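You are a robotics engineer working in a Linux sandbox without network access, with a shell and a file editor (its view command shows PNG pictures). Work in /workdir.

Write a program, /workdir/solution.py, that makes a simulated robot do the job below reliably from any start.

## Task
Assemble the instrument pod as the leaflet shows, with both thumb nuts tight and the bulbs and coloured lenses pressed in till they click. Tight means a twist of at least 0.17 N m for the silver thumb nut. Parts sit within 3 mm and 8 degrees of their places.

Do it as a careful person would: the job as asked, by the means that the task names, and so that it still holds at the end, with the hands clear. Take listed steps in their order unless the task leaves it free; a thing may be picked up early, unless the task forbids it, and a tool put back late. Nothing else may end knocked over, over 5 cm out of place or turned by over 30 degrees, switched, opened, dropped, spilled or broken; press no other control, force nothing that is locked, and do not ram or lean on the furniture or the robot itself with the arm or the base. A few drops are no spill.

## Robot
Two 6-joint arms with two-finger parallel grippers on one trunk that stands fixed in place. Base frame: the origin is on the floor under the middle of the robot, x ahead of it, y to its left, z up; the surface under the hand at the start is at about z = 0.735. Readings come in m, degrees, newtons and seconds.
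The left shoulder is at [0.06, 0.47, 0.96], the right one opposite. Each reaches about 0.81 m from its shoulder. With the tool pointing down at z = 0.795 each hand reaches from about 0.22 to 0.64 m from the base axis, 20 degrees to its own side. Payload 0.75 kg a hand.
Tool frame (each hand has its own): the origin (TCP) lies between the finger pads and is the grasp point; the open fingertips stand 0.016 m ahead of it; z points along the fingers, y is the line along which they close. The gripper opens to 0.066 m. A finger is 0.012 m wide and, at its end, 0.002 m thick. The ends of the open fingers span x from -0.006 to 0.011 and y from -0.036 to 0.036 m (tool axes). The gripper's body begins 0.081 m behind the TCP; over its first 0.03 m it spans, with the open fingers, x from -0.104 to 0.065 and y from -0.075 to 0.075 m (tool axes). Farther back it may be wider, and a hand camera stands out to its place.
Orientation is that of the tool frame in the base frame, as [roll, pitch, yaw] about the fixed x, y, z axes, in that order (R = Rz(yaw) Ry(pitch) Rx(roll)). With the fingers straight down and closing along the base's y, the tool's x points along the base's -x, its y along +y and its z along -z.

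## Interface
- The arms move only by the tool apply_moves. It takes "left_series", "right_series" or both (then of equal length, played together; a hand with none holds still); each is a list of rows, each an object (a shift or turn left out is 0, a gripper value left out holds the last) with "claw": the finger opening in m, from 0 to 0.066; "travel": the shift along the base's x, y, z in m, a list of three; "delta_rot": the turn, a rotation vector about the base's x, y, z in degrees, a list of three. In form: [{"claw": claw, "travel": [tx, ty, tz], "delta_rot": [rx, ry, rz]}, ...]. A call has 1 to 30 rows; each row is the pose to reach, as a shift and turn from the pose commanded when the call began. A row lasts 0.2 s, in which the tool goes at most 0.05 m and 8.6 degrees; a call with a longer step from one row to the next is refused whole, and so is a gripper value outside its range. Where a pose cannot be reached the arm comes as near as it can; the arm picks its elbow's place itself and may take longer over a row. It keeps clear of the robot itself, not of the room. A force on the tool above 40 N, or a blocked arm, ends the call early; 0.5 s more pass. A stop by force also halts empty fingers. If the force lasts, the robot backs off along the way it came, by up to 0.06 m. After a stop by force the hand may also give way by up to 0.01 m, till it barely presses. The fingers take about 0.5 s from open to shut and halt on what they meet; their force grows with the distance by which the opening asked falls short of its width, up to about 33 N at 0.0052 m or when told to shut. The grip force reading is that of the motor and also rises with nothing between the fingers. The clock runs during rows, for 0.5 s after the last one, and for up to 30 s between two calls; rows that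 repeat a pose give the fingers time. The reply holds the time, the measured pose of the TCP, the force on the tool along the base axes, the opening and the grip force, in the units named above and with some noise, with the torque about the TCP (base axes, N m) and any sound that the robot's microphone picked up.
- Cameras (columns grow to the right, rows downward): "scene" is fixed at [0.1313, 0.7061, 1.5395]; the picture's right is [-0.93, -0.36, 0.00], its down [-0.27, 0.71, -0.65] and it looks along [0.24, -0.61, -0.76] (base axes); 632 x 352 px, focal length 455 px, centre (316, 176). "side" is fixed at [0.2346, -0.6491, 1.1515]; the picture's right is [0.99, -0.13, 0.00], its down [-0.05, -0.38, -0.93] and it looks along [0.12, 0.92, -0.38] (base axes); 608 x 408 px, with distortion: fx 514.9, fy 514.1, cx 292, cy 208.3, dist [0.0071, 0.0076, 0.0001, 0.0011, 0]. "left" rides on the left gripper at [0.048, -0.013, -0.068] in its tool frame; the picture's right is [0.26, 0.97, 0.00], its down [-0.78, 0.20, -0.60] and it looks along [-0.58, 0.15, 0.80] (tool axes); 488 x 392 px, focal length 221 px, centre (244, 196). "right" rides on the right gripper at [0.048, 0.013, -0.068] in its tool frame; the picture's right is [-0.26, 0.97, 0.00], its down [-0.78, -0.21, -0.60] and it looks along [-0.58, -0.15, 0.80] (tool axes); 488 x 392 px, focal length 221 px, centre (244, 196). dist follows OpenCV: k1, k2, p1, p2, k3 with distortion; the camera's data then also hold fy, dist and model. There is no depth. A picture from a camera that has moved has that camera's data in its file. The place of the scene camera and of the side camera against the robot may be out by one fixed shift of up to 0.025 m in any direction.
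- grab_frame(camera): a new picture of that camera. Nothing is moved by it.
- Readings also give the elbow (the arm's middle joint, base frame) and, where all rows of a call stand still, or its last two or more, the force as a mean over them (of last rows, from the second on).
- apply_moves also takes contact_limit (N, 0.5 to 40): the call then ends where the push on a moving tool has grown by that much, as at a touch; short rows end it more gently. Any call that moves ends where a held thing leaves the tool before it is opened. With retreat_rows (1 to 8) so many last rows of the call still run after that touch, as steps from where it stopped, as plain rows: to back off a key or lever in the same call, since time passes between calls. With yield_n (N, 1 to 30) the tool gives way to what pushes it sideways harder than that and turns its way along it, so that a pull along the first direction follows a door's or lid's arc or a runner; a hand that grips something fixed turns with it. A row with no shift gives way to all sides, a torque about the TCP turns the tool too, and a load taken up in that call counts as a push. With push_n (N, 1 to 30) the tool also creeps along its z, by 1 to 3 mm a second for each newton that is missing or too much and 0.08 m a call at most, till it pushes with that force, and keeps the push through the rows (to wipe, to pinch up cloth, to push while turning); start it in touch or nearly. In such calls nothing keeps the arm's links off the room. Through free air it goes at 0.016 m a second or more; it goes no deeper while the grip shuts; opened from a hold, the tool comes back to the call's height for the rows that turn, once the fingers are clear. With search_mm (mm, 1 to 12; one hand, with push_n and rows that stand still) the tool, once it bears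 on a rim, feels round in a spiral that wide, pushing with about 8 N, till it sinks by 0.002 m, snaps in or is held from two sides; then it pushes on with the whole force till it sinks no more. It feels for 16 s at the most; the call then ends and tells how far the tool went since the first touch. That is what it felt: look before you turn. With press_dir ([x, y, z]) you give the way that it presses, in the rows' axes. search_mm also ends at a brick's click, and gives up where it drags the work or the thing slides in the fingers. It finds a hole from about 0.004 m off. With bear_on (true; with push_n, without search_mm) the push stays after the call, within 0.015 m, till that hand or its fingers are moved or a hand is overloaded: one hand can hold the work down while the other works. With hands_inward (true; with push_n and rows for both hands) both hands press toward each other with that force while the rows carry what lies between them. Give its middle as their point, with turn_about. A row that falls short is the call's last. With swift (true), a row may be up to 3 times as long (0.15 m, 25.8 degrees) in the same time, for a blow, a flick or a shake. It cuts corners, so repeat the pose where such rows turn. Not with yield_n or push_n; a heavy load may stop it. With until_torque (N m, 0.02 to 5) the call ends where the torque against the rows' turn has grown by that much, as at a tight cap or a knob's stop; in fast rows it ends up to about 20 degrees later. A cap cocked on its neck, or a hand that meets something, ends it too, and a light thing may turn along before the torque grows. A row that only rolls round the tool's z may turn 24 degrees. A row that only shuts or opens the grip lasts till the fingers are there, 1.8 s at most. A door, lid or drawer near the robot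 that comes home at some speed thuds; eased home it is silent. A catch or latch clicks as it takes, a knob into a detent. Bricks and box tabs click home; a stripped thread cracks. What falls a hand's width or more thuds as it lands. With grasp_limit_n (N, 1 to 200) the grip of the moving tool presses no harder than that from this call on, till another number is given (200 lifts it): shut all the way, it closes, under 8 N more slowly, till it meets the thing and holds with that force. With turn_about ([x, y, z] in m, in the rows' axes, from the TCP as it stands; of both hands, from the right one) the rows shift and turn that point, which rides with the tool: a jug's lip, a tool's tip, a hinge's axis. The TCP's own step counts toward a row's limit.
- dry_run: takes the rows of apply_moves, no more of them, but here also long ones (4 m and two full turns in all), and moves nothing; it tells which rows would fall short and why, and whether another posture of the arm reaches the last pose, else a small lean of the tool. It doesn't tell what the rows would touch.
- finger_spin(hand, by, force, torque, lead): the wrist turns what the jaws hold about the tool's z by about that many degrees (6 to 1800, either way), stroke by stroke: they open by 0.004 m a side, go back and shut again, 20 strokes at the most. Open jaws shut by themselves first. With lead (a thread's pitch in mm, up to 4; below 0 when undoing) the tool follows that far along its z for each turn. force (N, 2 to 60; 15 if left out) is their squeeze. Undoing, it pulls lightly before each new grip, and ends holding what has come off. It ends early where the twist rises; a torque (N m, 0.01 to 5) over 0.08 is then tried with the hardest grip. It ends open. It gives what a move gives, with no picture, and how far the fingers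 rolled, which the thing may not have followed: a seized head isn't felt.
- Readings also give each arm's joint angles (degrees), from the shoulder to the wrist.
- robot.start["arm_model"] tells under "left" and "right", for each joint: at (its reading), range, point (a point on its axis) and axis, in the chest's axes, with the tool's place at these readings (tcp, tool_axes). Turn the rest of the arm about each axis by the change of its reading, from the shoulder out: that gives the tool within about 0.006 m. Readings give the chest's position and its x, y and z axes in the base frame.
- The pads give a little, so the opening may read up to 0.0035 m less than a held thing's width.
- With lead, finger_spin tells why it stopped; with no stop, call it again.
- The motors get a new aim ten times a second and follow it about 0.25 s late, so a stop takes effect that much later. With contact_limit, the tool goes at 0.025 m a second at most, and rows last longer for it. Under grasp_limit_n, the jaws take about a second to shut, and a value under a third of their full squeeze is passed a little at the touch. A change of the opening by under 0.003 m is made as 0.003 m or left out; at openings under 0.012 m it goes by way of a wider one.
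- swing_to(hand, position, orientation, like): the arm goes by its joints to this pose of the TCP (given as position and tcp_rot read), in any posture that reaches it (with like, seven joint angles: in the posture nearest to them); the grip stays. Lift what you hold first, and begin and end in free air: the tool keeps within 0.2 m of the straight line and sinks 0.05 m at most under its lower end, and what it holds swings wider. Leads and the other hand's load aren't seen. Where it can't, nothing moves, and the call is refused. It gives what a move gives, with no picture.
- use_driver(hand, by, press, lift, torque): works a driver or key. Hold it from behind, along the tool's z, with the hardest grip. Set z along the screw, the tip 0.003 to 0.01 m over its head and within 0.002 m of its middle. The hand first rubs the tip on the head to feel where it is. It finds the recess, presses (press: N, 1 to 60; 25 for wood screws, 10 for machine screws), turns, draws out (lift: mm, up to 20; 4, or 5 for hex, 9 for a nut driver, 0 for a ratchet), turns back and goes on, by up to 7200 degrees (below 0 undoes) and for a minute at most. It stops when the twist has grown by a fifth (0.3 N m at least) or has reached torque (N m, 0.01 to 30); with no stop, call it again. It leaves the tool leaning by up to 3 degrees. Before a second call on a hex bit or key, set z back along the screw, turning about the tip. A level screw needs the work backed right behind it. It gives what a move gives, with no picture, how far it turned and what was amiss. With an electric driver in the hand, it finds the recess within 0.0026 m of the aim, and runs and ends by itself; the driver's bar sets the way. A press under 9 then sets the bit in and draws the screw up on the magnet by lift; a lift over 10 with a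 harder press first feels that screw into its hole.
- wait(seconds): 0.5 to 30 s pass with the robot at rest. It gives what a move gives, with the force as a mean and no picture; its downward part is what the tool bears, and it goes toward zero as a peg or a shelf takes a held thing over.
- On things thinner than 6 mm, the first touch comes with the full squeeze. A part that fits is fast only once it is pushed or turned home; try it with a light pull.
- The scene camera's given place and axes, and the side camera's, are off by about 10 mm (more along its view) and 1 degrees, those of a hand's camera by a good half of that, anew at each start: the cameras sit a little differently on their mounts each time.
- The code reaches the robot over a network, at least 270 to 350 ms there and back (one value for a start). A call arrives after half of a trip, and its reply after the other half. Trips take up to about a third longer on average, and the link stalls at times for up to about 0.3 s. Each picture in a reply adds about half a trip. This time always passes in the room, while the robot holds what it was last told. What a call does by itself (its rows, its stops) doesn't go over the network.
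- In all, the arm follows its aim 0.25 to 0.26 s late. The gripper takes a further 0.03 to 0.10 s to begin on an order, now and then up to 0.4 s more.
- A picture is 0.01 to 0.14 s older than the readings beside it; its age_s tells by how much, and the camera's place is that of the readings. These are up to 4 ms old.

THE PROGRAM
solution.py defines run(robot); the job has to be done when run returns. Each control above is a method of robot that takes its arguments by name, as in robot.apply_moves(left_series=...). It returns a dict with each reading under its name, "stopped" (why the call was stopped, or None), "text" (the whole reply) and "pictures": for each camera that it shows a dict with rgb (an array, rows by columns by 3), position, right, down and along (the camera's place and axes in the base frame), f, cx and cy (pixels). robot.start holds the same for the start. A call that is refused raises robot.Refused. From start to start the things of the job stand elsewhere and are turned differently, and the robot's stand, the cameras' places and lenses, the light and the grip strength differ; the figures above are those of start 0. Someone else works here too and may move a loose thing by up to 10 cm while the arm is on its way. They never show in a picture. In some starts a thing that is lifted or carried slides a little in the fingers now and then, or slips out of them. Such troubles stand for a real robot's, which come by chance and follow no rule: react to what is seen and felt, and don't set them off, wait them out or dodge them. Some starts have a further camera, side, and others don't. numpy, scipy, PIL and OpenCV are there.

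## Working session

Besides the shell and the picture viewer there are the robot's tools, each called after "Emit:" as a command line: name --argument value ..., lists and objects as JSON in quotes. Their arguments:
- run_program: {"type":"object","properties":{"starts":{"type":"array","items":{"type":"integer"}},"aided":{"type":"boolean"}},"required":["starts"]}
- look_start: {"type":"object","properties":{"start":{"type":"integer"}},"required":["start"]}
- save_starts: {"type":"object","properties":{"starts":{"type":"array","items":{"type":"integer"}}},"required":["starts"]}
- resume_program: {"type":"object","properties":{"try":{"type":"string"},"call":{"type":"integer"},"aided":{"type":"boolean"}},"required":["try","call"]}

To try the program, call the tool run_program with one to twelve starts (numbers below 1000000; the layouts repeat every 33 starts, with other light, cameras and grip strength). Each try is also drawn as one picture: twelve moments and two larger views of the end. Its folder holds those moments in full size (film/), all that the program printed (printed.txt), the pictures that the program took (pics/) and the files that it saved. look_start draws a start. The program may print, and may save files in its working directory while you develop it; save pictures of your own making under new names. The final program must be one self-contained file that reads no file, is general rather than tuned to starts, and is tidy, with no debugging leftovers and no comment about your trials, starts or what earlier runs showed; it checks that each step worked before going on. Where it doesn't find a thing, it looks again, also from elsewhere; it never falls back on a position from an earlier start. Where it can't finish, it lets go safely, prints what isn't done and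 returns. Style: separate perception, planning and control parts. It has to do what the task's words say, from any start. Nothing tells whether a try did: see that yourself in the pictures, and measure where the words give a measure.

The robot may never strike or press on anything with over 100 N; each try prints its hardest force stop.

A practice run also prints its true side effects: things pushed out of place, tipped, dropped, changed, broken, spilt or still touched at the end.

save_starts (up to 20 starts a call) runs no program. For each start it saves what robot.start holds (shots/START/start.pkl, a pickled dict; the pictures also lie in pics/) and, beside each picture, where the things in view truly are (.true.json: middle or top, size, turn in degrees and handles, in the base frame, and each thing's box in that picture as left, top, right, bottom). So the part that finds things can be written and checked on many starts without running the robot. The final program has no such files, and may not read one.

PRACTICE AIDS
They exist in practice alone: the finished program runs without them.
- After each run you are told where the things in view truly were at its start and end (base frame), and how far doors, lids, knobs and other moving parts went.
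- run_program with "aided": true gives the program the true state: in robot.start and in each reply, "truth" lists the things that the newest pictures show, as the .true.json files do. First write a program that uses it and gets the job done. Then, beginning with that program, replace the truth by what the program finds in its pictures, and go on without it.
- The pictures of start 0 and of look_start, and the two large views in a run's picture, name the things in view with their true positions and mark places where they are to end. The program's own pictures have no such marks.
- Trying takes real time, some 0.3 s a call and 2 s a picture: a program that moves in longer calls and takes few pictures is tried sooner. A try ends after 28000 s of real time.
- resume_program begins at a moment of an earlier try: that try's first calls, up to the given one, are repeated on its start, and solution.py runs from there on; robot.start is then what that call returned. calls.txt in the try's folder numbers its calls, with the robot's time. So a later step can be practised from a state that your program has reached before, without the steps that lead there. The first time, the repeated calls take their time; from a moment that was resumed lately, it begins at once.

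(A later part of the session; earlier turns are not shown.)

```bash
cd /workdir; cat src/a_geometry.py src/b_edges.py src/c_shapes.py
```

```text
import itertools
from dataclasses import dataclass, field

import cv2
import numpy as np
from scipy.ndimage import gaussian_filter1d
from scipy.spatial import ConvexHull
from scipy.spatial.transform import Rotation

MM = 1e-3
DEG = np.pi / 180
X, Y, Z = np.eye(3)


class Failed(Exception):
    """A step did not work and cannot be carried on as it stands."""


# ======================================================================================
# Geometry. A pose is a 4 x 4 matrix; most functions also take stacks of them.
# ======================================================================================

def turn(axis, angle):
    """Pose that turns about coordinate axis 0, 1 or 2."""
    angle = np.asarray(angle, float)
    i, j = (axis + 1) % 3, (axis + 2) % 3
    T = np.tile(np.eye(4), angle.shape + (1, 1))
    T[..., i, i] = T[..., j, j] = np.cos(angle)
    T[..., j, i] = np.sin(angle)
    T[..., i, j] = -np.sin(angle)
    return T


def shift(p):
    p = np.asarray(p, float)
    T = np.tile(np.eye(4), p.shape[:-1] + (1, 1))
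    T[..., :3, 3] = p
    return T


def twist(x, centre=(0, 0, 0)):
    """Pose that turns by the rotation vector x[3:] about a centre and shifts by x[:3]."""
    T = np.eye(4)
    T[:3, :3] = Rotation.from_rotvec(x[3:]).as_matrix()
    T[:3, 3] = x[:3] + np.asarray(centre) - T[:3, :3] @ centre
    return T


def untwist(T, centre=(0, 0, 0)):
    """Inverse of twist."""
    return np.r_[carry(T, centre) - centre, Rotation.from_matrix(T[:3, :3]).as_rotvec()]


def gap(A, B):
    """Shift and rotation vector that lead from pose A to pose B."""
    return untwist(B @ inv(A), A[:3, 3])


def blend(A, B, t):
    return twist(gap(A, B) * t, A[:3, 3]) @ A


def inv(T):
    out = np.array(T, float)
    out[..., :3, :3] = np.swapaxes(T[..., :3, :3], -1, -2)
    out[..., :3, 3] = -(out[..., :3, :3] @ T[..., :3, 3:])[..., 0]
    return out


def carry(T, points):
    return np.asarray(points, float) @ T[:3, :3].T + T[:3, 3]


def unit(v):
    return v / np.maximum(np.linalg.norm(v, axis=-1, keepdims=True), 1e-12)


def wrap(angle):
    return (angle + np.pi) % (2 * np.pi) - np.pi


def yaw_of(T):
    return np.arctan2(T[1, 0], T[0, 0])


def level(p, yaw):
    return shift(p) @ turn(2, yaw)


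def tool_pose(p, yaw, tilt):
    """Fingers down at p; a positive tilt leans them toward the heading yaw, camera underneath."""
    return shift(p) @ turn(2, yaw) @ turn(1, np.pi - np.asarray(tilt))


# ======================================================================================
# Arm model
# ======================================================================================

SIDE = {"left": 1, "right": -1}
UPPER_ARM = np.array([0.05955, 0, 0.3])
FOREARM = 0.3
WRIST_TO_TCP = 0.1997
JOINT_AXES = (2, 1, 1, 2, 1, 2)
JOINT_LIMITS = np.array([[-175, 175], [-104, 70], [2, 178], [-175, 175], [-105, 126], [-175, 175]]) * DEG
READ_INDEX = [0, 1, 3, 4, 5, 6]
READ_SIGN = {"left": np.array([-1, 1, 1, -1, 1, -1]), "right": np.ones(6)}
MAX_OPENING = 0.066


def shoulder(hand):
    return np.array([0.06, 0.47 * SIDE[hand], 0.96])


def joint_frames(hand, q):
    """The frames of the six joints and of the tool."""
    links = (shoulder(hand), 0 * Z, UPPER_ARM, FOREARM * Z, 0 * Z, 0 * Z)
    T, frames = np.eye(4), []
    for j in range(6):
        T = T @ shift(links[j]) @ turn(JOINT_AXES[j], q[..., j])
        frames.append(T)
    return frames + [T @ shift(WRIST_TO_TCP * Z)]


def forward(hand, q):
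    return joint_frames(hand, q)[-1]


def jacobian(hand, q, point=None):
    """Motion of a point on the tool (the TCP by default) and turn of the tool for each joint."""
    frames = joint_frames(hand, q)
    point = frames[-1][:3, 3] if point is None else point
    axes = np.array([F[:3, a] for F, a in zip(frames, JOINT_AXES)])
    origins = np.array([F[:3, 3] for F in frames[:6]])
    return np.hstack([np.cross(axes, point - origins), axes]).T


def inverse(hand, T, bend=1):
    """Joint angles with the elbow up and the wrist bent to the given side; NaN if out of reach."""
    w = T[..., :3, 3] - WRIST_TO_TCP * T[..., :3, 2] - shoulder(hand)
    upper, crank = np.linalg.norm(UPPER_ARM), np.arctan2(UPPER_ARM[0], UPPER_ARM[2])
    c = ((w ** 2).sum(-1) - upper ** 2 - FOREARM ** 2) / (2 * upper * FOREARM)
    elbow = np.arccos(np.where(abs(c) <= 1, c, np.nan))
    q0 = np.arctan2(w[..., 1], w[..., 0])
    q1 = (np.arctan2(np.hypot(w[..., 0], w[..., 1]), w[..., 2])
          - np.arctan2(FOREARM * np.sin(elbow), upper + FOREARM * c) - crank)
    q2 = elbow + crank
    M = inv(turn(2, q0) @ turn(1, q1 + q2)) @ T
    q3 = np.arctan2(bend * M[..., 1, 2], bend * M[..., 0, 2])
    q4 = bend * np.arccos(np.clip(M[..., 2, 2], -1, 1))
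    q5 = np.arctan2(bend * M[..., 2, 1], -bend * M[..., 2, 0])
    return np.stack([q0, q1, q2, q3, q4, q5], -1)


def weight_levers(hand, q):
    """Levers (m) of the arm's weight about the joints: at the elbow, the wrist and the TCP."""
    frames = joint_frames(hand, q)

    def lever(j, k):
        arm = frames[k][..., :3, 3] - frames[j][..., :3, 3]
        return -(np.cross(arm, Z) * frames[j][..., :3, JOINT_AXES[j]]).sum(-1)

    return np.stack([lever(1, 2), lever(1, 3), lever(2, 3), lever(3, 6), lever(4, 6)], -1)


def read_pose(reply, hand):
    T = shift(reply[hand + "_position"])
    T[:3, :3] = Rotation.from_euler("xyz", reply[hand + "_tcp_rot"], degrees=True).as_matrix()
    return T


def read_joints(reply, hand):
    """The rounded joint readings, sharpened with the finer readings of the TCP and the elbow."""
    q = np.array(reply[hand + "_joint angles"])[READ_INDEX] * READ_SIGN[hand] * DEG
    frames = joint_frames(hand, q)
    elbow = frames[2][:3, 3]
    A = np.vstack([jacobian(hand, q), jacobian(hand, q, elbow)[:3] * [1, 1, 0, 0, 0, 0], np.eye(6)])
    b = np.r_[gap(frames[-1], read_pose(reply, hand)), reply[hand + "_elbow"] - elbow, np.zeros(6)]
    noise = np.repeat([5e-5, 6e-4, 7e-5, 6e-4], [3, 3, 3, 6])
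    return q + np.linalg.lstsq(A / noise[:, None], b / noise, rcond=None)[0]


# ======================================================================================
# Perception: cameras and edge measurement
# ======================================================================================

LIGHT = np.array([0.3, 0.5, 0.2])
WARM = np.array([1.0, 0.0, -1.0])
RED = np.array([1.0, -0.5, -0.5])
GREEN = np.array([-0.6, 1.1, -0.5])
BLUE = np.array([-0.5, -0.5, 1.0])


@dataclass
class View:
    """A picture with the pose of its camera and a mask of what the hand hides."""
    rgb: np.ndarray
    focal: float
    centre: np.ndarray
    pose: np.ndarray
    hidden: np.ndarray = None

    @property
    def eye(self):
        return self.pose[:3, 3]

    def local(self, points):
        return (np.asarray(points) - self.eye) @ self.pose[:3, :3]

    def project(self, points):
        c = self.local(points)
        return self.centre + self.focal * c[..., :2] / np.maximum(c[..., 2:], 1e-3)

    def rays(self, pixels):
        c = (np.asarray(pixels, float) - self.centre) / self.focal
        return np.concatenate([c, np.ones_like(c[..., :1])], -1) @ self.pose[:3, :3].T

    def on_plane(self, pixels, z):
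        d = self.rays(pixels)
        return self.eye + d * (z - self.eye[2]) / np.minimum(d[..., 2:], -1e-3)

    def sees(self, points, margin=3):
        uv = self.project(points)
        size = np.array(self.rgb.shape[1::-1])
        inside = np.all((uv > margin) & (uv < size - 1 - margin), -1) & (self.local(points)[..., 2] > 0.01)
        if self.hidden is None:
            return inside
        u, v = np.moveaxis(np.clip(uv, 0, size - 1).astype(int), -1, 0)
        return inside & ~self.hidden[v, u]

    def colours(self, pixels):
        pixels = pixels.astype(np.float32)
        return cv2.remap(self.rgb, pixels[..., 0], pixels[..., 1], cv2.INTER_CUBIC,
                         borderMode=cv2.BORDER_REPLICATE)


@dataclass
class Edges:
    """Samples along the edges of a thing. Crossing an edge along its normal, the colour mix falls.

    facing is +1 or -1 for samples that count only where the normal points to or away from the camera.
    """
    points: np.ndarray
    tangents: np.ndarray
    normals: np.ndarray
    mix: np.ndarray
    facing: np.ndarray

    def moved(self, T):
        R = T[:3, :3].T
        return Edges(carry(T, self.points), self.tangents @ R, self.normals @ R, self.mix, self.facing)

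    def only(self, keep):
        return Edges(*(a[keep] for a in vars(self).values()))

    def __add__(self, other):
        return Edges(*(np.concatenate(p) for p in zip(vars(self).values(), vars(other).values())))


def joined(parts):
    return sum(parts[1:], parts[0])


def flat_edges(outline, z, mix, facing=0):
    """Edges of a level outline (mm) at height z (mm); the colour mix is higher inside it."""
    points, normals = (np.c_[a, np.zeros(len(a))] for a in outline)
    n = len(points)
    return Edges((points + z * Z) * MM, np.cross(Z, normals), normals, np.tile(mix, (n, 1)), np.full(n, facing))


def line_edges(a, b, normal, mix, n):
    """Edges along a straight line from a to b (mm)."""
    a, b = np.array(a, float), np.array(b, float)
    points = a + (b - a) * (np.arange(n)[:, None] + 0.5) / n
    return Edges(points * MM, *(np.tile(v, (n, 1)) for v in (unit(b - a), normal, mix)), np.zeros(n))


def circle(x, y, radius, n, start=0, end=360):
    a = (start + (np.arange(n) + 0.5) / n * (end - start)) * DEG
    normals = np.c_[np.cos(a), np.sin(a)]
    return (x, y) + radius * normals, normals


def rounded_box(x, y, half_x, half_y, corner, step):
    """Outline of a rectangle with round corners, sampled about every step."""
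    pieces = []
    for sign in (1, -1):
        for axis, (across, along) in enumerate(((half_x, half_y), (half_y, half_x))):
            n = max(1, round(2 * (along - corner) / step))
            t = ((np.arange(n) + 0.5) / n * 2 - 1) * (along - corner)
            normal = sign * np.eye(2)[axis]
            pieces.append((across * normal + t[:, None] * np.eye(2)[1 - axis], np.tile(normal, (n, 1))))
    for k, (sx, sy) in enumerate(((1, 1), (-1, 1), (-1, -1), (1, -1))):
        pieces.append(circle(sx * (half_x - corner), sy * (half_y - corner), corner,
                             int(1.6 * corner / step), 90 * k, 90 * k + 90))
    return np.vstack([p for p, _ in pieces]) + (x, y), np.vstack([n for _, n in pieces])


@dataclass
class Matches:
    """Edge samples matched in a picture: how far off each is (px), and how a shift would change that."""
    index: np.ndarray
    points: np.ndarray
    offset: np.ndarray
    slope: np.ndarray
    weight: np.ndarray
    expected: int

    def rows(self, centre):
        """Change of each sample's place across its edge for a twist about the centre."""
        return np.hstack([self.slope, np.cross(self.points - centre, self.slope)])

    def good(self, within=0.8):
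        return int((abs(self.offset) < within).sum())

    def share(self, within=0.8):
        return self.good(within) / max(self.expected, 1)


def match_edges(view, edges, reach, least=2.5):
    """Looks for each edge sample within reach (px) of where it is expected."""
    front = ((view.eye - edges.points) * edges.normals).sum(1)
    index = np.flatnonzero(view.sees(edges.points) & (edges.facing * front >= 0))
    if not len(index):
        return Matches(index, np.zeros((0, 3)), np.zeros(0), np.zeros((0, 3)), np.zeros(0), 0)
    e = edges.only(index)
    uv = view.project(e.points)
    across = unit(view.project(e.points + 1e-4 * e.tangents) - uv)[:, ::-1] * (1, -1)
    across *= np.sign(((view.project(e.points + 1e-4 * e.normals) - uv) * across).sum(1))[:, None]
    s = np.arange(-reach - 2, reach + 2.01, 0.5)
    profile = (view.colours(uv[:, None] + across[:, None] * s[:, None]) * e.mix[:, None]).sum(2)
    fall = -2 * gaussian_filter1d(profile, 2 * max(0.6, reach / 5), axis=1, order=1)
    peak = (fall >= np.roll(fall, 1, 1)) & (fall > np.roll(fall, -1, 1)) & (abs(s) < reach + 1)
    score = fall * peak * np.exp(-0.5 * (s / (0.8 * reach)) ** 2)
    k, n = np.clip(score.argmax(1), 1, len(s) - 2), np.arange(len(uv))
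    before, top, after = fall[n, k - 1], fall[n, k], fall[n, k + 1]
    offset = s[k] + 0.25 * (before - after) / np.minimum(before - 2 * top + after, -1e-6)
    keep = (score[n, k] > 0) & (top > least)
    depth = view.local(e.points)[:, 2:]
    slope = np.c_[across * view.focal, -((uv - view.centre) * across).sum(1)] / depth @ view.pose[:3, :3].T
    return Matches(index[keep], e.points[keep], offset[keep], slope[keep],
                   np.minimum(top[keep] / 10, 1), len(index))


def robust_step(A, offset, weight, scale, prior, pull):
    """Weighted least squares that discounts outliers; prior is an information matrix pulling to pull."""
    step = np.zeros(A.shape[1])
    for width in (2 * scale, scale, scale):
        w = weight / (1 + ((offset - A @ step) / width) ** 2) / EDGE_NOISE ** 2
        information = A.T @ (A * w[:, None])
        step = np.linalg.solve(information + prior, A.T @ (w * offset) + prior @ pull)
    return step, information


EDGE_NOISE = 0.7


# ======================================================================================
# Perception: shapes (mm). The world frame lies on top of the parts board, under the pod's usual
# place: x runs across the board toward the leaflet, y along it toward the speedometer's ring.
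# ======================================================================================

TABLE_Z = -10 * MM
BOARD = (20, 0, 144.5, 300)
RACKS = ((-65, 225, 4.2), (-25, -220, 4.8))
RACK_HALF = (10, 60)
RACK_MIX = np.array([-0.4, 1.2, 0])
SOCKETS = ((25, -8), (0, -8), (-25, -8))
STUDS = ((0, 95), (0, -95))
GAUGE_RINGS = ((45, 28.3, 30.7), (-53, 19.3, 21.7))
FASCIA_HOLES = ((45, 26.4), (-53, 17.2))
POD_OUTLINE = (0, 0, 43, 112, 27)
POD_RIM = 17.3
SOCKET_TOP = 10.4
STUD_TOP = 50
FASCIA_TOP = 18.4
BAR = (0, -8, 38.6, 10.2)
BAR_TOP = 28.7
COLLARS = {"green": (25, GREEN), "blue": (0, BLUE), "red": (-25, RED)}

FINGER_HULL = np.array([(x, y, z) for z, y, xs in (
    (16, 0, (-1.3, 8.4)), (16, 1.8, (-1.3, 8.4)), (-24, 3.9, (-15.5, 22.7)), (-24, 19.2, (-10, 17)),
    (-48, 6, (-25, 32)), (-48, 29, (-16, 22)), (-68, 8, (-13, 20)), (-68, 32, (-13, 20))) for x in xs])


def box_corners(x, y, z):
    return np.array(list(itertools.product(x, y, z))) * MM


def faces(corners):
    return np.unique(ConvexHull(corners).equations.round(5), axis=0).astype(np.float32)


def board_edges():
    outline = rounded_box(*BOARD, 4, 14)
    parts = [flat_edges(outline, 0, WARM, -1), flat_edges(outline, TABLE_Z / MM, WARM, 1)]
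    for x, y, hole in RACKS:
        parts += [flat_edges(circle(x, y + dy, hole, 10), 10, -LIGHT) for dy in (-45, 0, 45)]
        rack = rounded_box(x, y, *RACK_HALF, 1, 7)
        parts += [flat_edges(rack, 10, -RACK_MIX, -1), flat_edges(rack, 0, -RACK_MIX, 1)]
    return joined(parts)


def pod_edges(sockets=True, rings=(0, 1)):
    """The pod back, with those sockets and gauge rings that are still in sight."""
    outline, on_wood = rounded_box(*POD_OUTLINE, 6), np.array([-0.8, -0.4, 0.4])
    parts = [flat_edges(outline, POD_RIM, on_wood, -1), flat_edges(outline, 0, on_wood, 1),
             flat_edges(rounded_box(0, 0, 40, 109, 24, 6), POD_RIM, -LIGHT)]
    for y, inner, outer in (GAUGE_RINGS[k] for k in rings):
        parts += [flat_edges(circle(0, y, outer, 28, 20, 340), 11.7, LIGHT),
                  flat_edges(circle(0, y, inner, 28, 20, 340), 11.7, -LIGHT)]
    for x, y in SOCKETS if sockets else ():
        parts += [flat_edges(circle(x, y, 7.25, 16), SOCKET_TOP, LIGHT),
                  flat_edges(circle(x, y, 4.7, 10), SOCKET_TOP, -LIGHT, 1)]
    return joined(parts)


def fascia_edges():
    bar = rounded_box(*BAR, 4, 6)
    parts = [flat_edges(rounded_box(*POD_OUTLINE, 6), FASCIA_TOP, GREEN, -1),
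             flat_edges(rounded_box(*POD_OUTLINE, 6), 0, GREEN, 1),
             flat_edges(bar, BAR_TOP, -GREEN, -1), flat_edges(bar, FASCIA_TOP, -GREEN, 1)]
    parts += [flat_edges(circle(0, y, r, 28), FASCIA_TOP, -GREEN) for y, r in FASCIA_HOLES]
    parts += [flat_edges(circle(x, y, 3.2, 8), FASCIA_TOP, -LIGHT) for x, y in STUDS]
    for x, mix in COLLARS.values():
        parts += [flat_edges(circle(x, BAR[1], 9.5, 16), BAR_TOP, mix),
                  flat_edges(circle(x, BAR[1], 6.4, 12), BAR_TOP, -mix)]
    return joined(parts)


def finger_edges(opening):
    """The outlines of both fingertips in the tool frame, as the hand's camera sees them when wide open."""
    parts = []
    for side in (1, -1):
        for a, b, normal, n in (((8.7, 2.46, 14.4), (16.54, 19.18, -24), X, 20),
                                ((7.5, 0, 15.6), (-0.5, 0, 15.6), Z, 8),
                                ((-1.78, 0.1, 14.4), (-15.51, 3.89, -24), -X, 14)):
            a, b = ((np.array(p) + opening / MM / 2 * Y) * (1, side, 1) for p in (a, b))
            parts.append(line_edges(a, b, normal, -LIGHT, n))
    return joined(parts)


def finger_corners(opening):
    """The corners (m) of each finger in the tool frame."""
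    return [(FINGER_HULL * MM + opening / 2 * Y) * (1, side, 1) for side in (1, -1)]


def silhouette(view, solids, grow=0):
    """Mask of convex solids, each given by its corners."""
    mask = np.zeros(view.rgb.shape[:2], np.uint8)
    for corners in solids:
        uv = np.clip(view.project(corners), -2e4, 2e4)
        cv2.fillConvexPoly(mask, cv2.convexHull(np.round(uv).astype(np.int32)), 1)
    return cv2.dilate(mask, np.ones((2 * grow + 1,) * 2, np.uint8)) > 0


BOARD_EDGES = board_edges()
FASCIA_EDGES = fascia_edges()
```

```bash
cd /workdir; cat src/d_calibration.py src/e_parts.py
```

```text
# ======================================================================================
# Perception: top views, fitting a shape to pictures, and calibration of the arms
# ======================================================================================

@dataclass
class Grid:
    """A top view of the world: rows run along x and columns along y."""
    x: tuple
    y: tuple
    step: float

    def points(self, z):
        x, y = np.meshgrid(np.arange(*self.x, self.step), np.arange(*self.y, self.step), indexing="ij")
        return np.stack([x, y, np.full_like(x, z)], -1)

    def place(self, row, column):
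        return np.array([self.x[0] + row * self.step, self.y[0] + column * self.step])


def top_view(view, grid, z):
    """The picture laid on the plane at height z, and how sharply it shows each cell (0 if not at all)."""
    points = grid.points(z)
    ray = view.eye - points
    distance = np.linalg.norm(ray, axis=-1)
    sharpness = view.sees(points) * np.maximum(ray[..., 2] / distance - 0.4, 0) / distance ** 2
    return view.colours(np.clip(view.project(points), -1, 2000)), sharpness


def mosaic(views, grid, z, feature):
    """A feature of the colours, averaged over the pictures on the plane at height z."""
    total = weight = 0
    for view in views:
        rgb, sharpness = top_view(view, grid, z)
        total, weight = total + feature(rgb) * sharpness[..., None], weight + sharpness
    return (total / (weight[..., None] + 1e-6)).astype(np.float32)


def box_distance(points, x, y, half_x, half_y, corner=0):
    """Signed distance (mm) of points (m) from a level rectangle with round corners (mm)."""
    d = abs(points[..., :2] / MM - (x, y)) - (half_x - corner, half_y - corner)
    return np.linalg.norm(np.maximum(d, 0), axis=-1) + np.minimum(d.max(-1), 0) - corner


def best_placement(image, grid, pattern, radius, yaws):
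    """The level pose at which a pattern (a function of points in its own frame) matches a top view best."""
    n = int(radius / grid.step)
    span = (-n * grid.step, (n + 0.5) * grid.step)
    local = Grid(span, span, grid.step).points(0)
    padded = cv2.copyMakeBorder(image, n, n, n, n, cv2.BORDER_CONSTANT)
    best = (-np.inf, None)
    for yaw in yaws:
        template = pattern(carry(turn(2, -yaw), local)).astype(np.float32)
        score = cv2.matchTemplate(padded, template, cv2.TM_CCORR) / abs(template).sum()
        cell = np.unravel_index(score.argmax(), score.shape)
        if score[cell] > best[0]:
            best = (score[cell], level([*grid.place(*cell), 0], yaw))
    return best


def ramp(value, low, high):
    return np.clip((value - low) / (high - low), 0, 1)


def warmth(rgb):
    return (rgb[..., 0] - rgb[..., 2]) / (rgb[..., 0] + rgb[..., 2] + 20)


def find_board(views, height):
    """Rough pose of the wooden board, with the dark pod on it, on the blue table."""
    wood = np.median(np.concatenate([v.rgb[~v.hidden & (warmth(v.rgb) > 0.1)] for v in views]) @ LIGHT)

    def feature(rgb):
        dark = ramp(rgb @ LIGHT / wood, 0.6, 0.45)
        return np.stack([(2 * ramp(warmth(rgb), 0, -0.1) - 1) * (1 - dark), dark], -1)

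    def pattern(p):
        d = box_distance(p, *BOARD)
        bare = (d < 0) & (box_distance(p, 58, 0, 105, 115) > 0)
        return np.stack([(d > 0) * (d < 40) - 1.0 * bare, 1.5 * (box_distance(p, *POD_OUTLINE) < 0) - bare], -1)

    grid = Grid((0.1, 0.8), (-0.6, 0.6), 0.004)
    score, pose = best_placement(mosaic(views, grid, height, feature), grid, pattern, 0.38,
                                 np.arange(-16, 17, 2) * DEG)
    return shift(height * Z) @ pose if score > 0.15 else None


def spread(metres, radians):
    """Information matrix of a pose that is known to within these lengths and angles."""
    return np.diag(np.r_[np.broadcast_to(metres, 3), np.broadcast_to(radians, 3)] ** -2.0)


def fit_shape(views, edges_for, pose, prior, reaches):
    """Moves a shape until its edges lie on those in the pictures; edges_for(view, pose, reach) gives them."""
    start, found = pose, []
    for reach in reaches:
        found = [match_edges(v, edges_for(v, pose, reach), reach) for v in views]
        centre = pose[:3, 3]
        step, information = robust_step(
            np.vstack([m.rows(centre) for m in found]), np.concatenate([m.offset for m in found]),
            np.concatenate([m.weight for m in found]), reach / 4, prior, gap(pose, start))
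        pose = twist(step, centre) @ pose
    return Fit(pose, information, sum(m.good() for m in found), sum(m.expected for m in found))


@dataclass
class Fit:
    pose: np.ndarray
    information: np.ndarray
    good: int
    expected: int

    @property
    def share(self):
        return self.good / max(self.expected, 1)


def from_above(view, edges):
    """Leaves out what is seen at a grazing angle, where edges crowd and hide each other."""
    return edges.only(unit(view.eye - edges.points)[:, 2] > 0.42)


def rigid(edges):
    return lambda view, pose, reach: from_above(view, edges.moved(pose))


def fit_camera(view, pod, pod_pose, prior, reaches):
    """The camera's pose from the edges of the board and of the pod, which may have slid on it."""
    start, view = view.pose, View(**vars(view))
    for k, reach in enumerate(reaches):
        fixed, loose = (match_edges(view, from_above(view, e), reach) for e in (BOARD_EDGES, pod.moved(pod_pose)))
        A = np.block([[-fixed.rows(view.eye), np.zeros((len(fixed.index), 3))],
                      [-loose.rows(view.eye), loose.rows(pod_pose[:3, 3])[:, [0, 1, 5]]]])
        hold = np.zeros((9, 9))
        hold[:6, :6] = prior
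        hold[6:, 6:] = np.diag(np.array([1 * MM, 1 * MM, 0.5 * DEG]) ** -2.0) * (1 if reach > 3 else 0.01)
        step, information = robust_step(A, np.r_[fixed.offset, loose.offset], np.r_[fixed.weight, loose.weight],
                                        reach / 4, hold, np.r_[gap(view.pose, start), 0, 0, 0])
        view.pose = twist(step[:6], view.eye) @ view.pose
        pod_pose = twist(np.r_[step[6:8], 0, 0, 0, step[8]], pod_pose[:3, 3]) @ pod_pose
    slide = information[:6, 6:]
    own = information[:6, :6] - slide @ np.linalg.solve(information[6:, 6:] + hold[6:, 6:], slide.T)
    return Fit(view.pose, own, fixed.good() + loose.good(), fixed.expected + loose.expected)


class Calibration:
    """Where one hand and its camera truly are, given the joint readings.

    The unknowns are the camera's seat on the hand (6), offsets of the joints after the first (5), the give
    of four joints under the arm's weight, and the turn (1) and shift (3) of the arm's base.
    """
    UNCERTAINTY = np.r_[[7 * MM] * 3, np.array([1, 1, 1, 1, 1, 3, 3, 3, 1.5, 1.5, 1.5, 1.5, 4]) * DEG, [25 * MM] * 3]
    SCATTER = np.linalg.inv(spread(0.3 * MM, 0.06 * DEG))

    def __init__(self, hand, mount):
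        self.hand, self.nominal_mount, self.rough_base = hand, mount, np.eye(4)
        self.x = np.zeros(len(self.UNCERTAINTY))
        self.sightings = []

    def offsets(self, q, x):
        give = weight_levers(self.hand, q)[..., 1:] * x[11:15]
        return np.r_[0, x[6:11]] + give @ np.eye(4, 6, 1)

    def base(self, x=None):
        x = self.x if x is None else x
        return level(x[16:], x[15]) @ self.rough_base

    def tool(self, q, x=None):
        x = self.x if x is None else x
        return self.base(x) @ forward(self.hand, q + self.offsets(q, x))

    def mount(self, x=None):
        return twist((self.x if x is None else x)[:6], self.nominal_mount[:3, 3]) @ self.nominal_mount

    def joints(self, T, bend):
        """The joint readings at which the tool truly has the pose T."""
        q = inverse(self.hand, inv(self.base()) @ T, bend)
        return q - self.offsets(q - np.r_[0, self.x[6:11]], self.x)

    def wrist_bend(self, q):
        return q[..., 4] + self.x[9]

    def shoulder(self):
        return carry(self.base(), shoulder(self.hand))

    def add(self, q, fit):
        """Takes in a fitted camera pose: in the world at the joint readings q, or on the hand if q is None."""
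        information = fit.information @ np.linalg.inv(np.eye(6) + self.SCATTER @ fit.information)
        values, vectors = np.linalg.eigh((information + information.T) / 2)
        self.sightings.append((q, fit.pose, np.sqrt(np.maximum(values, 0))[:, None] * vectors.T))
        for _ in range(3):
            errors = self.errors(self.x)
            weight = 1 / np.sqrt(1 + (errors ** 2).sum(1, keepdims=True) / max(25, np.median((errors ** 2).sum(1))))
            steps = np.diag(self.UNCERTAINTY * 1e-4)
            J = np.stack([((self.errors(self.x + s) - errors) * weight).ravel() * 1e4 for s in steps], 1)
            self.x = self.x - self.UNCERTAINTY * np.linalg.solve(
                J.T @ J + np.eye(len(self.x)), J.T @ (errors * weight).ravel() + self.x / self.UNCERTAINTY)

    def errors(self, x):
        in_world = np.array([q is not None for q, _, _ in self.sightings])
        tools = np.tile(np.eye(4), (len(in_world), 1, 1))
        if in_world.any():
            tools[in_world] = self.tool(np.array([q for q, _, _ in self.sightings if q is not None]), x)
        cameras, seen = tools @ self.mount(x), np.array([pose for _, pose, _ in self.sightings])
        turns = Rotation.from_matrix((cameras @ inv(seen))[:, :3, :3]).as_rotvec()
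        gaps = np.hstack([cameras[:, :3, 3] - seen[:, :3, 3], turns])
        return np.einsum("nij,nj->ni", np.array([w for _, _, w in self.sightings]), gaps)


def fit_mount(view, opening):
    """The camera's pose on the hand, from a view (posed in the tool frame) of the open fingertips."""
    edges = finger_edges(opening)
    guesses = itertools.product((0, -7 * MM, 7 * MM), (0, -7 * MM, 7 * MM), (0, -9 * MM, 9 * MM))
    fits = []
    for guess in guesses:
        fits.append(fit_shape([view], lambda _, pose, __: edges.moved(pose), shift(guess), spread(10 * MM, DEG),
                              (20, 14, 10, 7, 5, 3, 2, 2)))
        if fits[-1].share > 0.9:
            break
    fit = max(fits, key=lambda f: f.share)
    pose = inv(fit.pose) @ view.pose
    lever = np.eye(6)
    lever[:3, 3:] = np.cross(np.eye(3), pose[:3, 3])
    return Fit(pose, lever.T @ fit.information @ lever, fit.good, fit.expected)


# ======================================================================================
# Perception: the loose parts. A part's frame has its origin at the end that goes in first and its
# z along its axis; a gauge's x points to its key.
# ======================================================================================

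WOOD = np.array([170.0, 138, 98])


@dataclass
class Solid:
    """A convex piece of a part."""
    corners: np.ndarray
    colour: tuple = None
    planes: np.ndarray = None

    def __post_init__(self):
        if self.planes is None:
            self.planes = faces(self.corners)

    def moved(self, T):
        return Solid(carry(T, self.corners), self.colour, self.planes @ inv(T))

    def hides(self, points, eye):
        """Whether the solid lies between each point and the eye."""
        height = points @ self.planes[:, :3].T + self.planes[:, 3] + 0.05 * MM
        rate = (eye - points) @ self.planes[:, :3].T
        t = -height / np.where(abs(rate) < 1e-9, 1e-9, rate)
        return np.where(rate < 0, t, 0).max(1) < np.where(rate >= 0, t, 1).min(1)


def lathe(colour, *profile):
    """A round solid from its profile of (height, radius) in mm."""
    return Solid(np.vstack([np.c_[circle(0, 0, r * 1.003, 32)[0], np.full(32, z)] for z, r in profile]) * MM, colour)


def outline_edges(view, solids, reach, screens=()):
    """The outlines of coloured solids as the camera sees them past each other and past the screens."""
    parts = []
    for solid in (s for s in solids if s.colour):
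        ring = cv2.convexHull(view.project(solid.corners).astype(np.float32), returnPoints=False)[:, 0]
        corners = solid.corners[np.r_[ring, ring[0]]]
        run = np.r_[0, np.linalg.norm(np.diff(view.project(corners), axis=0), axis=1).cumsum()]
        at = np.linspace(0, run[-1], int(np.clip(run[-1] / 2, 12, 70)), endpoint=False) + 1e-3
        k = np.clip(np.searchsorted(run, at) - 1, 0, len(ring) - 1)
        along = corners[k + 1] - corners[k]
        points = corners[k] + along * ((at - run[k]) / np.maximum(run[k + 1] - run[k], 1e-6))[:, None]
        normals = unit(np.cross(along, view.eye - points))
        normals *= np.sign(((points - solid.corners.mean(0)) * normals).sum(1))[:, None]
        beyond = points + normals * (reach + 1.5) * view.local(points)[:, 2:] / view.focal
        contrast = solid.colour - view.colours(view.project(beyond)[None])[0]
        mix = unit(contrast - 0.65 * np.outer(contrast @ unit(np.array(solid.colour)), unit(np.array(solid.colour))))
        hidden = np.any([s.hides(points, view.eye) for s in (*solids, *screens) if s is not solid], 0)
        parts.append(Edges(points, unit(along), normals, mix, np.zeros(len(at))).only(~hidden))
    return joined(parts)
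```

```bash
cd /workdir; cat src/f_planning.py src/g_control.py devkit.py x1.py dv.py m1.py build.py
```

```text
# ======================================================================================
# Planning: room for the hand
# ======================================================================================

HAND_BODY = [box_corners((-28, 34), (-76, 76), (-112, -70)), box_corners((20, 66), (-28, 28), (-92, -60)),
             box_corners((-106, -20), (-24, 24), (-152, -98)), box_corners((-36, 36), (-36, 36), (-235, -110))]
BODY_FACES = [faces(corners) for corners in HAND_BODY]
FINGER_FACES = faces(FINGER_HULL * MM)


def floor_height(points, margin=0):
    return np.where(box_distance(points, *BOARD) < margin / MM, 0, TABLE_Z)


def wall(outline, bottom, top):
    """Points (m) on an upright wall that follows an outline (mm)."""
    return np.vstack([np.c_[outline[0], np.full(len(outline[0]), z)] for z in np.arange(top, bottom, -9.0)]) * MM


def lattice(x, y, z, step):
    return np.array(list(itertools.product(*(np.arange(a, b + 1, step) for a, b in (x, y, z))))) * MM


def fixed_obstacles():
    """The racks, the board's edge, and the room taken by the leaflet and the things at the table's ends."""
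    leaflet = lattice((0, 0), (-330, 330), (20, 280), 22)
    leaflet[:, 0] = 0.215 + 0.5 * leaflet[:, 2]
    racks = [wall(rounded_box(x, y, *RACK_HALF, 1, 5), 2, 10) for x, y, _ in RACKS]
    return np.vstack([*racks, wall(rounded_box(*BOARD, 1, 6), -1, 0), leaflet,
                      lattice((60, 330), (440, 530), (40, 130), 30), lattice((200, 350), (-510, -420), (20, 110), 30)])


FIXED_OBSTACLES = fixed_obstacles()


def clearance(poses, opening, obstacles):
    """Least distance of the fingers and of the hand's body from the obstacles or the floor, for each pose."""
    poses = np.asarray(poses).reshape(-1, 4, 4)
    result = np.zeros((2, len(poses)))
    middles = poses[:, :3, 3] - 0.1 * poses[:, :3, 2]
    near = np.all((obstacles > middles.min(0) - 0.17) & (obstacles < middles.max(0) + 0.17), 1)
    points = np.c_[obstacles[near], np.ones(near.sum())].astype(np.float32).T
    for k, T in enumerate(poses):
        local = inv(T).astype(np.float32) @ points
        local = local[:, (abs(local[0] + 0.02) < 0.11) & (abs(local[1]) < 0.1) & (abs(local[2] + 0.1) < 0.14)]
        body = min((F @ local).max(0).min(initial=1) for F in BODY_FACES)
        local[1] = abs(local[1]) - opening / 2
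        fingers = (FINGER_FACES @ local).max(0).min(initial=1)
        for row, (room, corners) in enumerate(((fingers, finger_corners(opening)), (body, HAND_BODY))):
            corners = carry(T, np.vstack(corners))
            result[row, k] = min(room, (corners[:, 2] - floor_height(corners)).min())
    return result


def strain(calibration, q):
    """How awkward postures are: near the end of reach, a joint's limit or the straight wrist. Inf if impossible."""
    margin = np.minimum(q - JOINT_LIMITS[:, 0], JOINT_LIMITS[:, 1] - q).min(-1)
    stretch, bend = q[..., 2], abs(calibration.wrist_bend(q))
    cost = (ramp(margin, 25 * DEG, 4 * DEG) ** 2 + 3 * ramp(stretch, 55 * DEG, 22 * DEG) ** 2
            + 3 * ramp(bend, 35 * DEG, 10 * DEG) ** 2)
    return np.where((margin > 4 * DEG) & (stretch > 22 * DEG) & (bend > 10 * DEG), cost, np.inf)


def postures(calibration, poses, lift=0.0):
    """For each pose the easier of the arm's two postures, and its strain there and on a lift from there."""
    options = []
    for bend in (1, -1):
        q = [calibration.joints(shift(h * Z) @ poses, bend) for h in {0.0, lift}]
        steady = abs(q[-1] - q[0]).max(-1) < 45 * DEG
        cost = np.where(steady, np.max([strain(calibration, p) for p in q], 0), np.inf)
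        options.append((q[0], cost + 0.3 * ramp(abs(q[0][..., 3]), 60 * DEG, 170 * DEG)))
    (q_a, cost_a), (q_b, cost_b) = options
    return np.where((cost_a <= cost_b)[..., None], q_a, q_b), np.minimum(cost_a, cost_b)


def heading_to(calibration, point):
    d = point - calibration.shoulder()
    return np.arctan2(d[1], d[0])


def viewpoints(calibration, target, distance, yaws, tilts):
    """Tool poses from which the camera sees the target clear of the fingers."""
    mount = calibration.mount()
    spot = carry(mount, distance * unit(np.array([0, -0.36, 1])))
    return tool_pose(target, yaws, tilts) @ shift(-spot)


# ======================================================================================
# Control: the arms
# ======================================================================================

class Link:
    """The robot and its latest readings."""

    def __init__(self, robot):
        self.robot, self.reply = robot, robot.start

    def call(self, control, **arguments):
        try:
            self.reply = getattr(self.robot, control)(**arguments)
        except self.robot.Refused as refusal:
            raise Failed(f"{control} was refused: {refusal}") from None
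        return self.reply


def camera_pose(picture):
    U, _, V = np.linalg.svd(np.array([picture["right"], picture["down"], picture["along"]]).T)
    T = shift(picture["position"])
    T[:3, :3] = U @ V
    return T


def sag(hand, q):
    """How far the arm's weight draws each joint from its command."""
    L = weight_levers(hand, q)
    return np.array([0, 1.63 * L[0] + 1.76 * L[1], 2.0 * L[2], 3.5 * L[3], 1.95 * L[4], 0]) * DEG


def slack(hand, q):
    """How far a joint's command has to lead before the joint overcomes its friction."""
    return np.array([0.28, 0.1 + 1.365 * abs(weight_levers(hand, q)[1]), 0.42, 0.12, 0.11, 0.26]) * DEG


class Arm:
    """One arm, moved in true world poses: makes up for its calibration errors, sag and friction."""
    ROW_SHIFT, ROW_TURN, ROWS = 0.047, 8.2 * DEG, 30

    def __init__(self, link, hand):
        self.link, self.hand = link, hand
        start = read_pose(link.reply, hand)
        self.calibration = Calibration(hand, inv(start) @ camera_pose(link.reply["pictures"][hand]))
        self.aim = None

    @property
    def q(self):
        return read_joints(self.link.reply, self.hand)

    @property
    def pose(self):
        return self.calibration.tool(self.q)

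    @property
    def bend(self):
        return 1 if self.calibration.wrist_bend(self.q) >= 0 else -1

    @property
    def opening(self):
        return self.link.reply[self.hand + "_gripper_width"]

    def look(self):
        picture = self.link.robot.grab_frame(camera=self.hand)["pictures"][self.hand]
        view = View(picture["rgb"].astype(np.float32), picture["f"],
                    np.array([picture["cx"], picture["cy"]]) - 0.5, self.calibration.mount())
        view.hidden = silhouette(view, finger_corners(self.opening), 4)
        view.pose = self.pose @ view.pose
        return view

    def anchor(self):
        """Makes the commanded pose known again, after a call that has changed it by itself."""
        q = self.q
        T = forward(self.hand, q - sag(self.hand, q))
        self.link.call("swing_to", hand=self.hand, position=T[:3, 3].tolist(),
                       orientation=Rotation.from_matrix(T[:3, :3]).as_euler("xyz", degrees=True).tolist(),
                       like=self.link.reply[self.hand + "_joint angles"])
        self.aim = T

    def command(self, commands, claw=None, **options):
        """Sends joint commands as rows, with further rows wherever a step would be too long."""
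        if self.aim is None:
            self.anchor()
        poses = [self.aim]
        for T in forward(self.hand, np.array(commands)):
            step, last = gap(poses[-1], T), poses[-1]
            n = int(max(np.linalg.norm(step[:3]) / self.ROW_SHIFT, np.linalg.norm(step[3:]) / self.ROW_TURN)) + 1
            poses += [blend(last, T, (k + 1) / n) for k in range(n)]
        for batch in np.array_split(np.array(poses[1:]), (len(poses) - 2) // self.ROWS + 1):
            steps = [gap(self.aim, T) for T in batch]
            rows = [{"travel": s[:3].tolist(), "delta_rot": (s[3:] / DEG).tolist()} for s in steps]
            if claw is not None:
                rows = [{**row, "claw": float(claw)} for row in rows]
            reply = self.link.call("apply_moves", **{self.hand + "_series": rows}, **options)
            self.aim = None if reply["stopped"] or "out of reach" in reply["text"] else batch[-1]
            if self.aim is None:
                return False
        return True

    def follow(self, path, claw=None, dwell=1, **options):
        """Leads the joints along a path of readings, ahead of their friction, and lets them rest at its end."""
        path = np.vstack([self.q, path])
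        heading = np.zeros(6)
        commands = []
        for before, q in zip(path, path[1:]):
            heading = np.where(abs(q - before) > 0.004 * DEG, np.sign(q - before), heading)
            commands.append(q - sag(self.hand, q) + heading * slack(self.hand, q))
        commands += commands[-1:] * dwell + [path[-1] - sag(self.hand, path[-1])]
        return self.command(commands, claw, **options)

    def swing(self, q, claw=None):
        """Goes through free air, straight in joint space."""
        start = self.q
        poses = forward(self.hand, np.linspace(start, q, 13))
        steps = np.array([gap(a, b) for a, b in zip(poses, poses[1:])])
        rows = 12 * max(np.linalg.norm(steps[:, :3], axis=1).max() / 0.04,
                        np.linalg.norm(steps[:, 3:], axis=1).max() / (7.5 * DEG))
        share = np.r_[np.linspace(0, 1 - 0.4 / (rows + 1), int(rows) + 2)[1:], 1]
        if not self.follow(start + share[:, None] * (q - start), claw, dwell=0):
            raise Failed(f"the {self.hand} arm was stopped on its way: {self.link.reply['stopped']}")

    def line(self, goal, step=0.012, claw=None, **options):
        """Moves the tool along a straight line, with a slow end."""
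        start = self.pose
        way = gap(start, goal)
        rows = int(max(np.linalg.norm(way[:3]) / step, np.linalg.norm(way[3:]) / (5 * DEG))) + 1
        share = np.r_[np.linspace(0, 1 - 0.25 / rows, rows + 1)[1:], 1]
        path = self.calibration.joints(np.array([blend(start, goal, t) for t in share]), self.bend)
        if np.isnan(path).any():
            raise Failed(f"the {self.hand} arm cannot reach that far")
        return self.follow(path, claw, **options)

    def grip(self, opening, **options):
        row = {"claw": float(opening)}
        self.link.call("apply_moves", **{self.hand + "_series": [row]}, **options)
import pickle,time,traceback
np.set_printoptions(precision=2,suppress=True,linewidth=190)
U6=np.repeat([MM,DEG],3)
class Spy:
    "wraps the robot: remembers the truth"
    def __init__(s,robot):
        s.robot=robot;s.start=robot.start;s.Refused=robot.Refused;s.things={};s.n=0;s.note(robot.start)
    def note(s,r):
        for t in r.get('truth') or []:
            key=[k for k,o in s.things.items() if o['name']==t['name'] and (('bulb' not in t['name'] and 'nut' not in t['name']) or np.linalg.norm(np.subtract(o['centre'],t['centre']))<.008)]
            s.things[key[0] if key else len(s.things)]=t
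        s.last=r.get('truth') or getattr(s,'last',[])
    def __getattr__(s,k):
        def f(**kw):
            r=getattr(s.robot,k)(**kw);s.n+=1;s.note(r);return r
        return f
    def world(s):
        b=[t for t in s.things.values() if 'board' in t['name']][0]
        return inv(level([*b['centre'][:2],.745],(b['yaw']+90)*DEG)@shift([-.02,0,0]))
    def find(s,name,last=False):
        W=s.world();return [(carry(W,t['centre']),t.get('yaw',0)*DEG+yaw_of(W),t) for t in (s.last if last else s.things.values()) if name in t['name']]
def pack(v,**kw): return dict(rgb=v.rgb.astype(np.uint8),pose=v.pose,hidden=v.hidden,**kw)
def extra(r):
    import re
    return [l for l in r['text'].split('\n') if l and not re.match(r'(t:|left_|right_|chest|\w+ joints allow)',l)]
L=open('log.txt','w')
def look_at(arm,target,distance,yaw,tilt,floor=.06):
    dy,dt=np.meshgrid(np.arange(-40,41,10)*DEG,np.arange(-30,31,5)*DEG)
    P=viewpoints(arm.calibration,np.array(target,float),distance,yaw+dy.ravel(),tilt+dt.ravel())
    q,c=postures(arm.calibration,P);c=c*.3+(dy.ravel()/(25*DEG))**2+(dt.ravel()/(15*DEG))**2+.2*np.nan_to_num(abs(q-arm.q).max(1))
    for k in np.argsort(c)[:40]:
        if not np.isfinite(c[k]): break
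        if arm.calibration.sightings:
            path=arm.calibration.tool(np.linspace(arm.q,q[k],10)[1:]);cl=clearance(path,.066,FIXED_OBSTACLES)
            low=np.array([carry(T,np.vstack(finger_corners(.066)+HAND_BODY))[:,2].min() for T in path])
            if cl.min()<.01 or low.min()<floor: continue
        arm.swing(q[k]);return arm.look()
    print('no view',target,distance,yaw/DEG,tilt/DEG)
def park(arm):
    s=SIDE[arm.hand];arm.swing(inverse(arm.hand,tool_pose([.3,.44*s,1.05],0,0)))
def calibrate(arm,V):
    cal=arm.calibration;s=SIDE[arm.hand];first=[]
    for x,t in((.27,-10),(.42,0),(.55,15)):
        first.append((look_at(arm,[x,.03+.16*s,.745],.33,0,t*DEG),arm.q))
    v=View(np.max([v.rgb for v,_ in first],0),first[0][0].focal,first[0][0].centre,cal.mount())
    f=fit_mount(v,arm.opening);cal.add(None,f)
    def repose(v,q): v.pose=cal.tool(q)@cal.mount();return v
    B=find_board([repose(*a) for a in first],.745);print(arm.hand,'mount',f.share,'board',B[:2,3]*1000,yaw_of(B)/DEG,file=L);cal.rough_base=inv(B)
    def learn(v,q):
        repose(v,q);f=fit_camera(v,pod_edges(),np.eye(4),spread(20*MM,4*DEG),(20,14,10,7,5,3,2,2) if len(cal.sightings)<7 else (7,5,3,2,2))
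        g=gap(v.pose,f.pose);print(' %.2f/%d/%.1f/%.1f'%(f.share,f.good,np.linalg.norm(g[:3])/MM,np.linalg.norm(g[3:])/DEG),end='',file=L)
        if f.share>.6: cal.add(q,f)
    for a in (first[1],first[0],first[2]): learn(*a)
    for x,y,D,yaw,tilt in [(.15,.27,.25,0,20),(.03,.15,.2,-60,35),(-.04,.25,.22,-95,0),(0,.08,.2,-150,-40),(-.1,.02,.25,-20,10),(-.08,.22,.2,0,35),(.03,.15,.2,60,35),(-.04,.25,.22,95,0),(0,.08,.2,150,-40)]:
        t=np.array([x,y*s,0]);v=look_at(arm,t,D,heading_to(cal,t)+yaw*DEG,tilt*DEG)
        if v: first.append((v,arm.q));learn(v,arm.q)
    print('\n  x',cal.x/np.r_[[MM]*3,[DEG]*13,[MM]*3],'chi',np.sqrt((cal.errors(cal.x)**2).sum(1)),file=L,flush=True)
    V+=[pack(repose(v,q),h=arm.hand,tag='survey',q=q) for v,q in first]
def run(robot):
    spy=Spy(robot);link=Link(spy);arms={h:Arm(link,h) for h in SIDE};V=[]
    try:
        park(arms['right'])
        for h,arm in arms.items():
            calibrate(arm,V);cal=arm.calibration;print('t',link.reply['t'],spy.n,file=L,flush=True)
            for name in(('speed','fuel','bulb') if h=='left' else('nut','lens')):
                for p,yaw,t in spy.find(name):
                    big=name in('speed','fuel')
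                    for dy,tilt in(((0,0),(70,20),(-70,20)) if big else((0,0),(0,25))):
                        v=look_at(arm,p,.19 if big else .16,heading_to(cal,p)+dy*DEG,tilt*DEG,.045)
                        if v: V.append(pack(v,h=h,tag=t['name'],q=arm.q,p=p,yaw=yaw,t=t))
            if h=='right':
                T=tool_pose([-.03,-.2,.1],heading_to(cal,np.array([-.03,-.2,.1])),0);q,c=postures(cal,T[None]);arm.swing(q[0]);N=[];rng=np.random.default_rng()
                def do(tag,steps,hold=3):
                    rows=[dict(travel=list(map(float,s[:3]*MM)),delta_rot=list(map(float,s[3:]))) for s in list(steps)+[steps[-1]]*hold]
                    r=link.call('apply_moves',right_series=rows);N.append((tag,steps[-1],r,arm.q))
                z=np.zeros(6);d=np.r_[unit(rng.normal(size=3)),0,0,0]
                for k in range(3): do('zero',[z])
                for a in(.03,.1,.3,.6,1.2,2.5):
                    for k in range(6): do(a,[d*a*(-1)**k])
                for k in range(6): do('outback',[d*2.5,z])
                for k in range(6): do('roll',[np.r_[0,0,0,0,0,2.*(-1)**k]])
                pickle.dump((N,d),open('N.pkl','wb'));arm.aim=None
            park(arm)
        print('t',link.reply['t'],spy.n,file=L,flush=True)
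    except Exception: traceback.print_exc()
    pickle.dump(dict(V=V,things=[(t['name'],p,y,t) for p,y,t in spy.find('')],cal={h:(a.calibration.x,a.calibration.rough_base,a.calibration.nominal_mount) for h,a in arms.items()}),open('V.pkl','wb'))
from core import *
import pickle,glob
from PIL import Image
np.set_printoptions(precision=2,suppress=True,linewidth=190)
U6=np.repeat([MM,DEG],3)
def load(run):
    D=pickle.load(open(f'/workdir/runs/{run}/V.pkl','rb'))
    for e in D['V']: e['v']=View(e['rgb'].astype(np.float32),221.3,np.array([243.5,195.5]),e['pose'],e['hidden']);e['run']=run
    return D
def crop(v,p,r,size=240,marks=(),text=''):
    "crop of radius r (m) round the point p"
    u=v.project(p);k=size/2/(r*v.focal/np.linalg.norm(v.eye-p));M=np.array([[k,0,size/2-k*u[0]],[0,k,size/2-k*u[1]]])
    o=cv2.warpAffine(np.clip(v.rgb,0,255).astype(np.uint8),M,(size,size),flags=cv2.INTER_CUBIC)
    for pts,col in marks:
        for w in v.project(pts).reshape(-1,2): cv2.circle(o,tuple(np.round(np.clip(M@np.r_[w,1],-999,9999)).astype(int)),1,col,-1)
    if text: cv2.putText(o,text,(3,14),0,.45,(255,255,0))
    return o
def sheet(tiles,cols,out='/workdir/v/a.png'):
    tiles=list(tiles);tiles+=[tiles[0]*0]*(-len(tiles)%cols)
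    Image.fromarray(np.vstack([np.hstack(tiles[i:i+cols]) for i in range(0,len(tiles),cols)])).save(out)
def getcal(D,h):
    x,b,m=D['cal'][h];c=Calibration(h,m);c.x=x;c.rough_base=b;return c
def overlay(v,P,sc=1,col=(255,0,255)):
    o=cv2.resize(np.clip(v.rgb,0,255).astype(np.uint8),None,fx=sc,fy=sc,interpolation=cv2.INTER_CUBIC if sc>1 else cv2.INTER_AREA)
    for u in v.project(P[v.sees(P)]): 
        u=np.round((u+.5)*sc-.5).astype(int);o[u[1],u[0]]=col;o[u[1],u[0]+1]=col
    return o
from dv import *
from scipy.optimize import least_squares
import sys
RUNS=[load(f'009_start{s}') for s in(3,10,13,14,17,20,26)]
def wood(V):
    g=Grid((-.11,.15),(-.29,.29),.006);P=g.points(0);C=[]
    for e in V:
        rgb,w=top_view(e['v'],g,0);C.append(rgb[(w>0)&(warmth(rgb)>.1)&(box_distance(P,58,0,115,125)>0)])
    return np.median(np.concatenate(C),0)
for D in RUNS:
    D['V']=[e for e in D['V'] if not(e['run'].endswith('17') and e['h']=='right')]
    for h in SIDE:
        V=[e for e in D['V'] if e['h']==h]
        if not V: continue
        w=wood([e for e in V if e['tag']=='survey']);print(V[0]['run'],h,w,end='; ')
        for e in V: e['v'].rgb*=WOOD/w;e['wood']=w
pickle.dump(RUNS,open('RUNS.pkl','wb'))
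print()
# rack size and colours
for k,(x,y,_) in enumerate(RACKS):
  for z,fac in((10,-1),(0,1)):
    off={0:[],1:[]}
    for D in RUNS:
        for e in D['V']:
            v=e['v'];E=from_above(v,flat_edges(rounded_box(x,y,*RACK_HALF,1,4),z,-RACK_MIX,fac));m=match_edges(v,E,5)
            N=E.normals[m.index];d=m.offset/(m.slope*N).sum(1)/MM
            for a in(0,1): off[a]+=list(d[abs(N[:,a])>.9])
    print('rack',k,z,[np.percentile(off[a],[25,50,75]) for a in(0,1)])
for name in('red','green','blue','bulb','nut'):
    C=[]
    for D in RUNS:
        for e in D['V']:
            if name in e['tag'] and e['t']['tilt'] in(0,90):
                P=e['p']+np.random.randn(1,40,3)*.0015*[1,1,0]+([0,0,.007] if name=='nut' else 0)+([.006,0,0] if name=='nut' else 0);C.append(np.median(e['v'].colours(e['v'].project(P))[0],0))
    print(name,np.percentile(C,[10,50,90],axis=0).round().tolist())
import glob,sys
code=''.join(open(f).read() for f in sorted(glob.glob('/workdir/src/[a-z]_*.py')))
open('/workdir/core.py','w').write(code)
if len(sys.argv)>1: open('/workdir/solution.py','w').write(code if sys.argv[1]=='final' else code+'\n'+open('/workdir/devkit.py').read()+'\n'+open(sys.argv[1]).read())
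```

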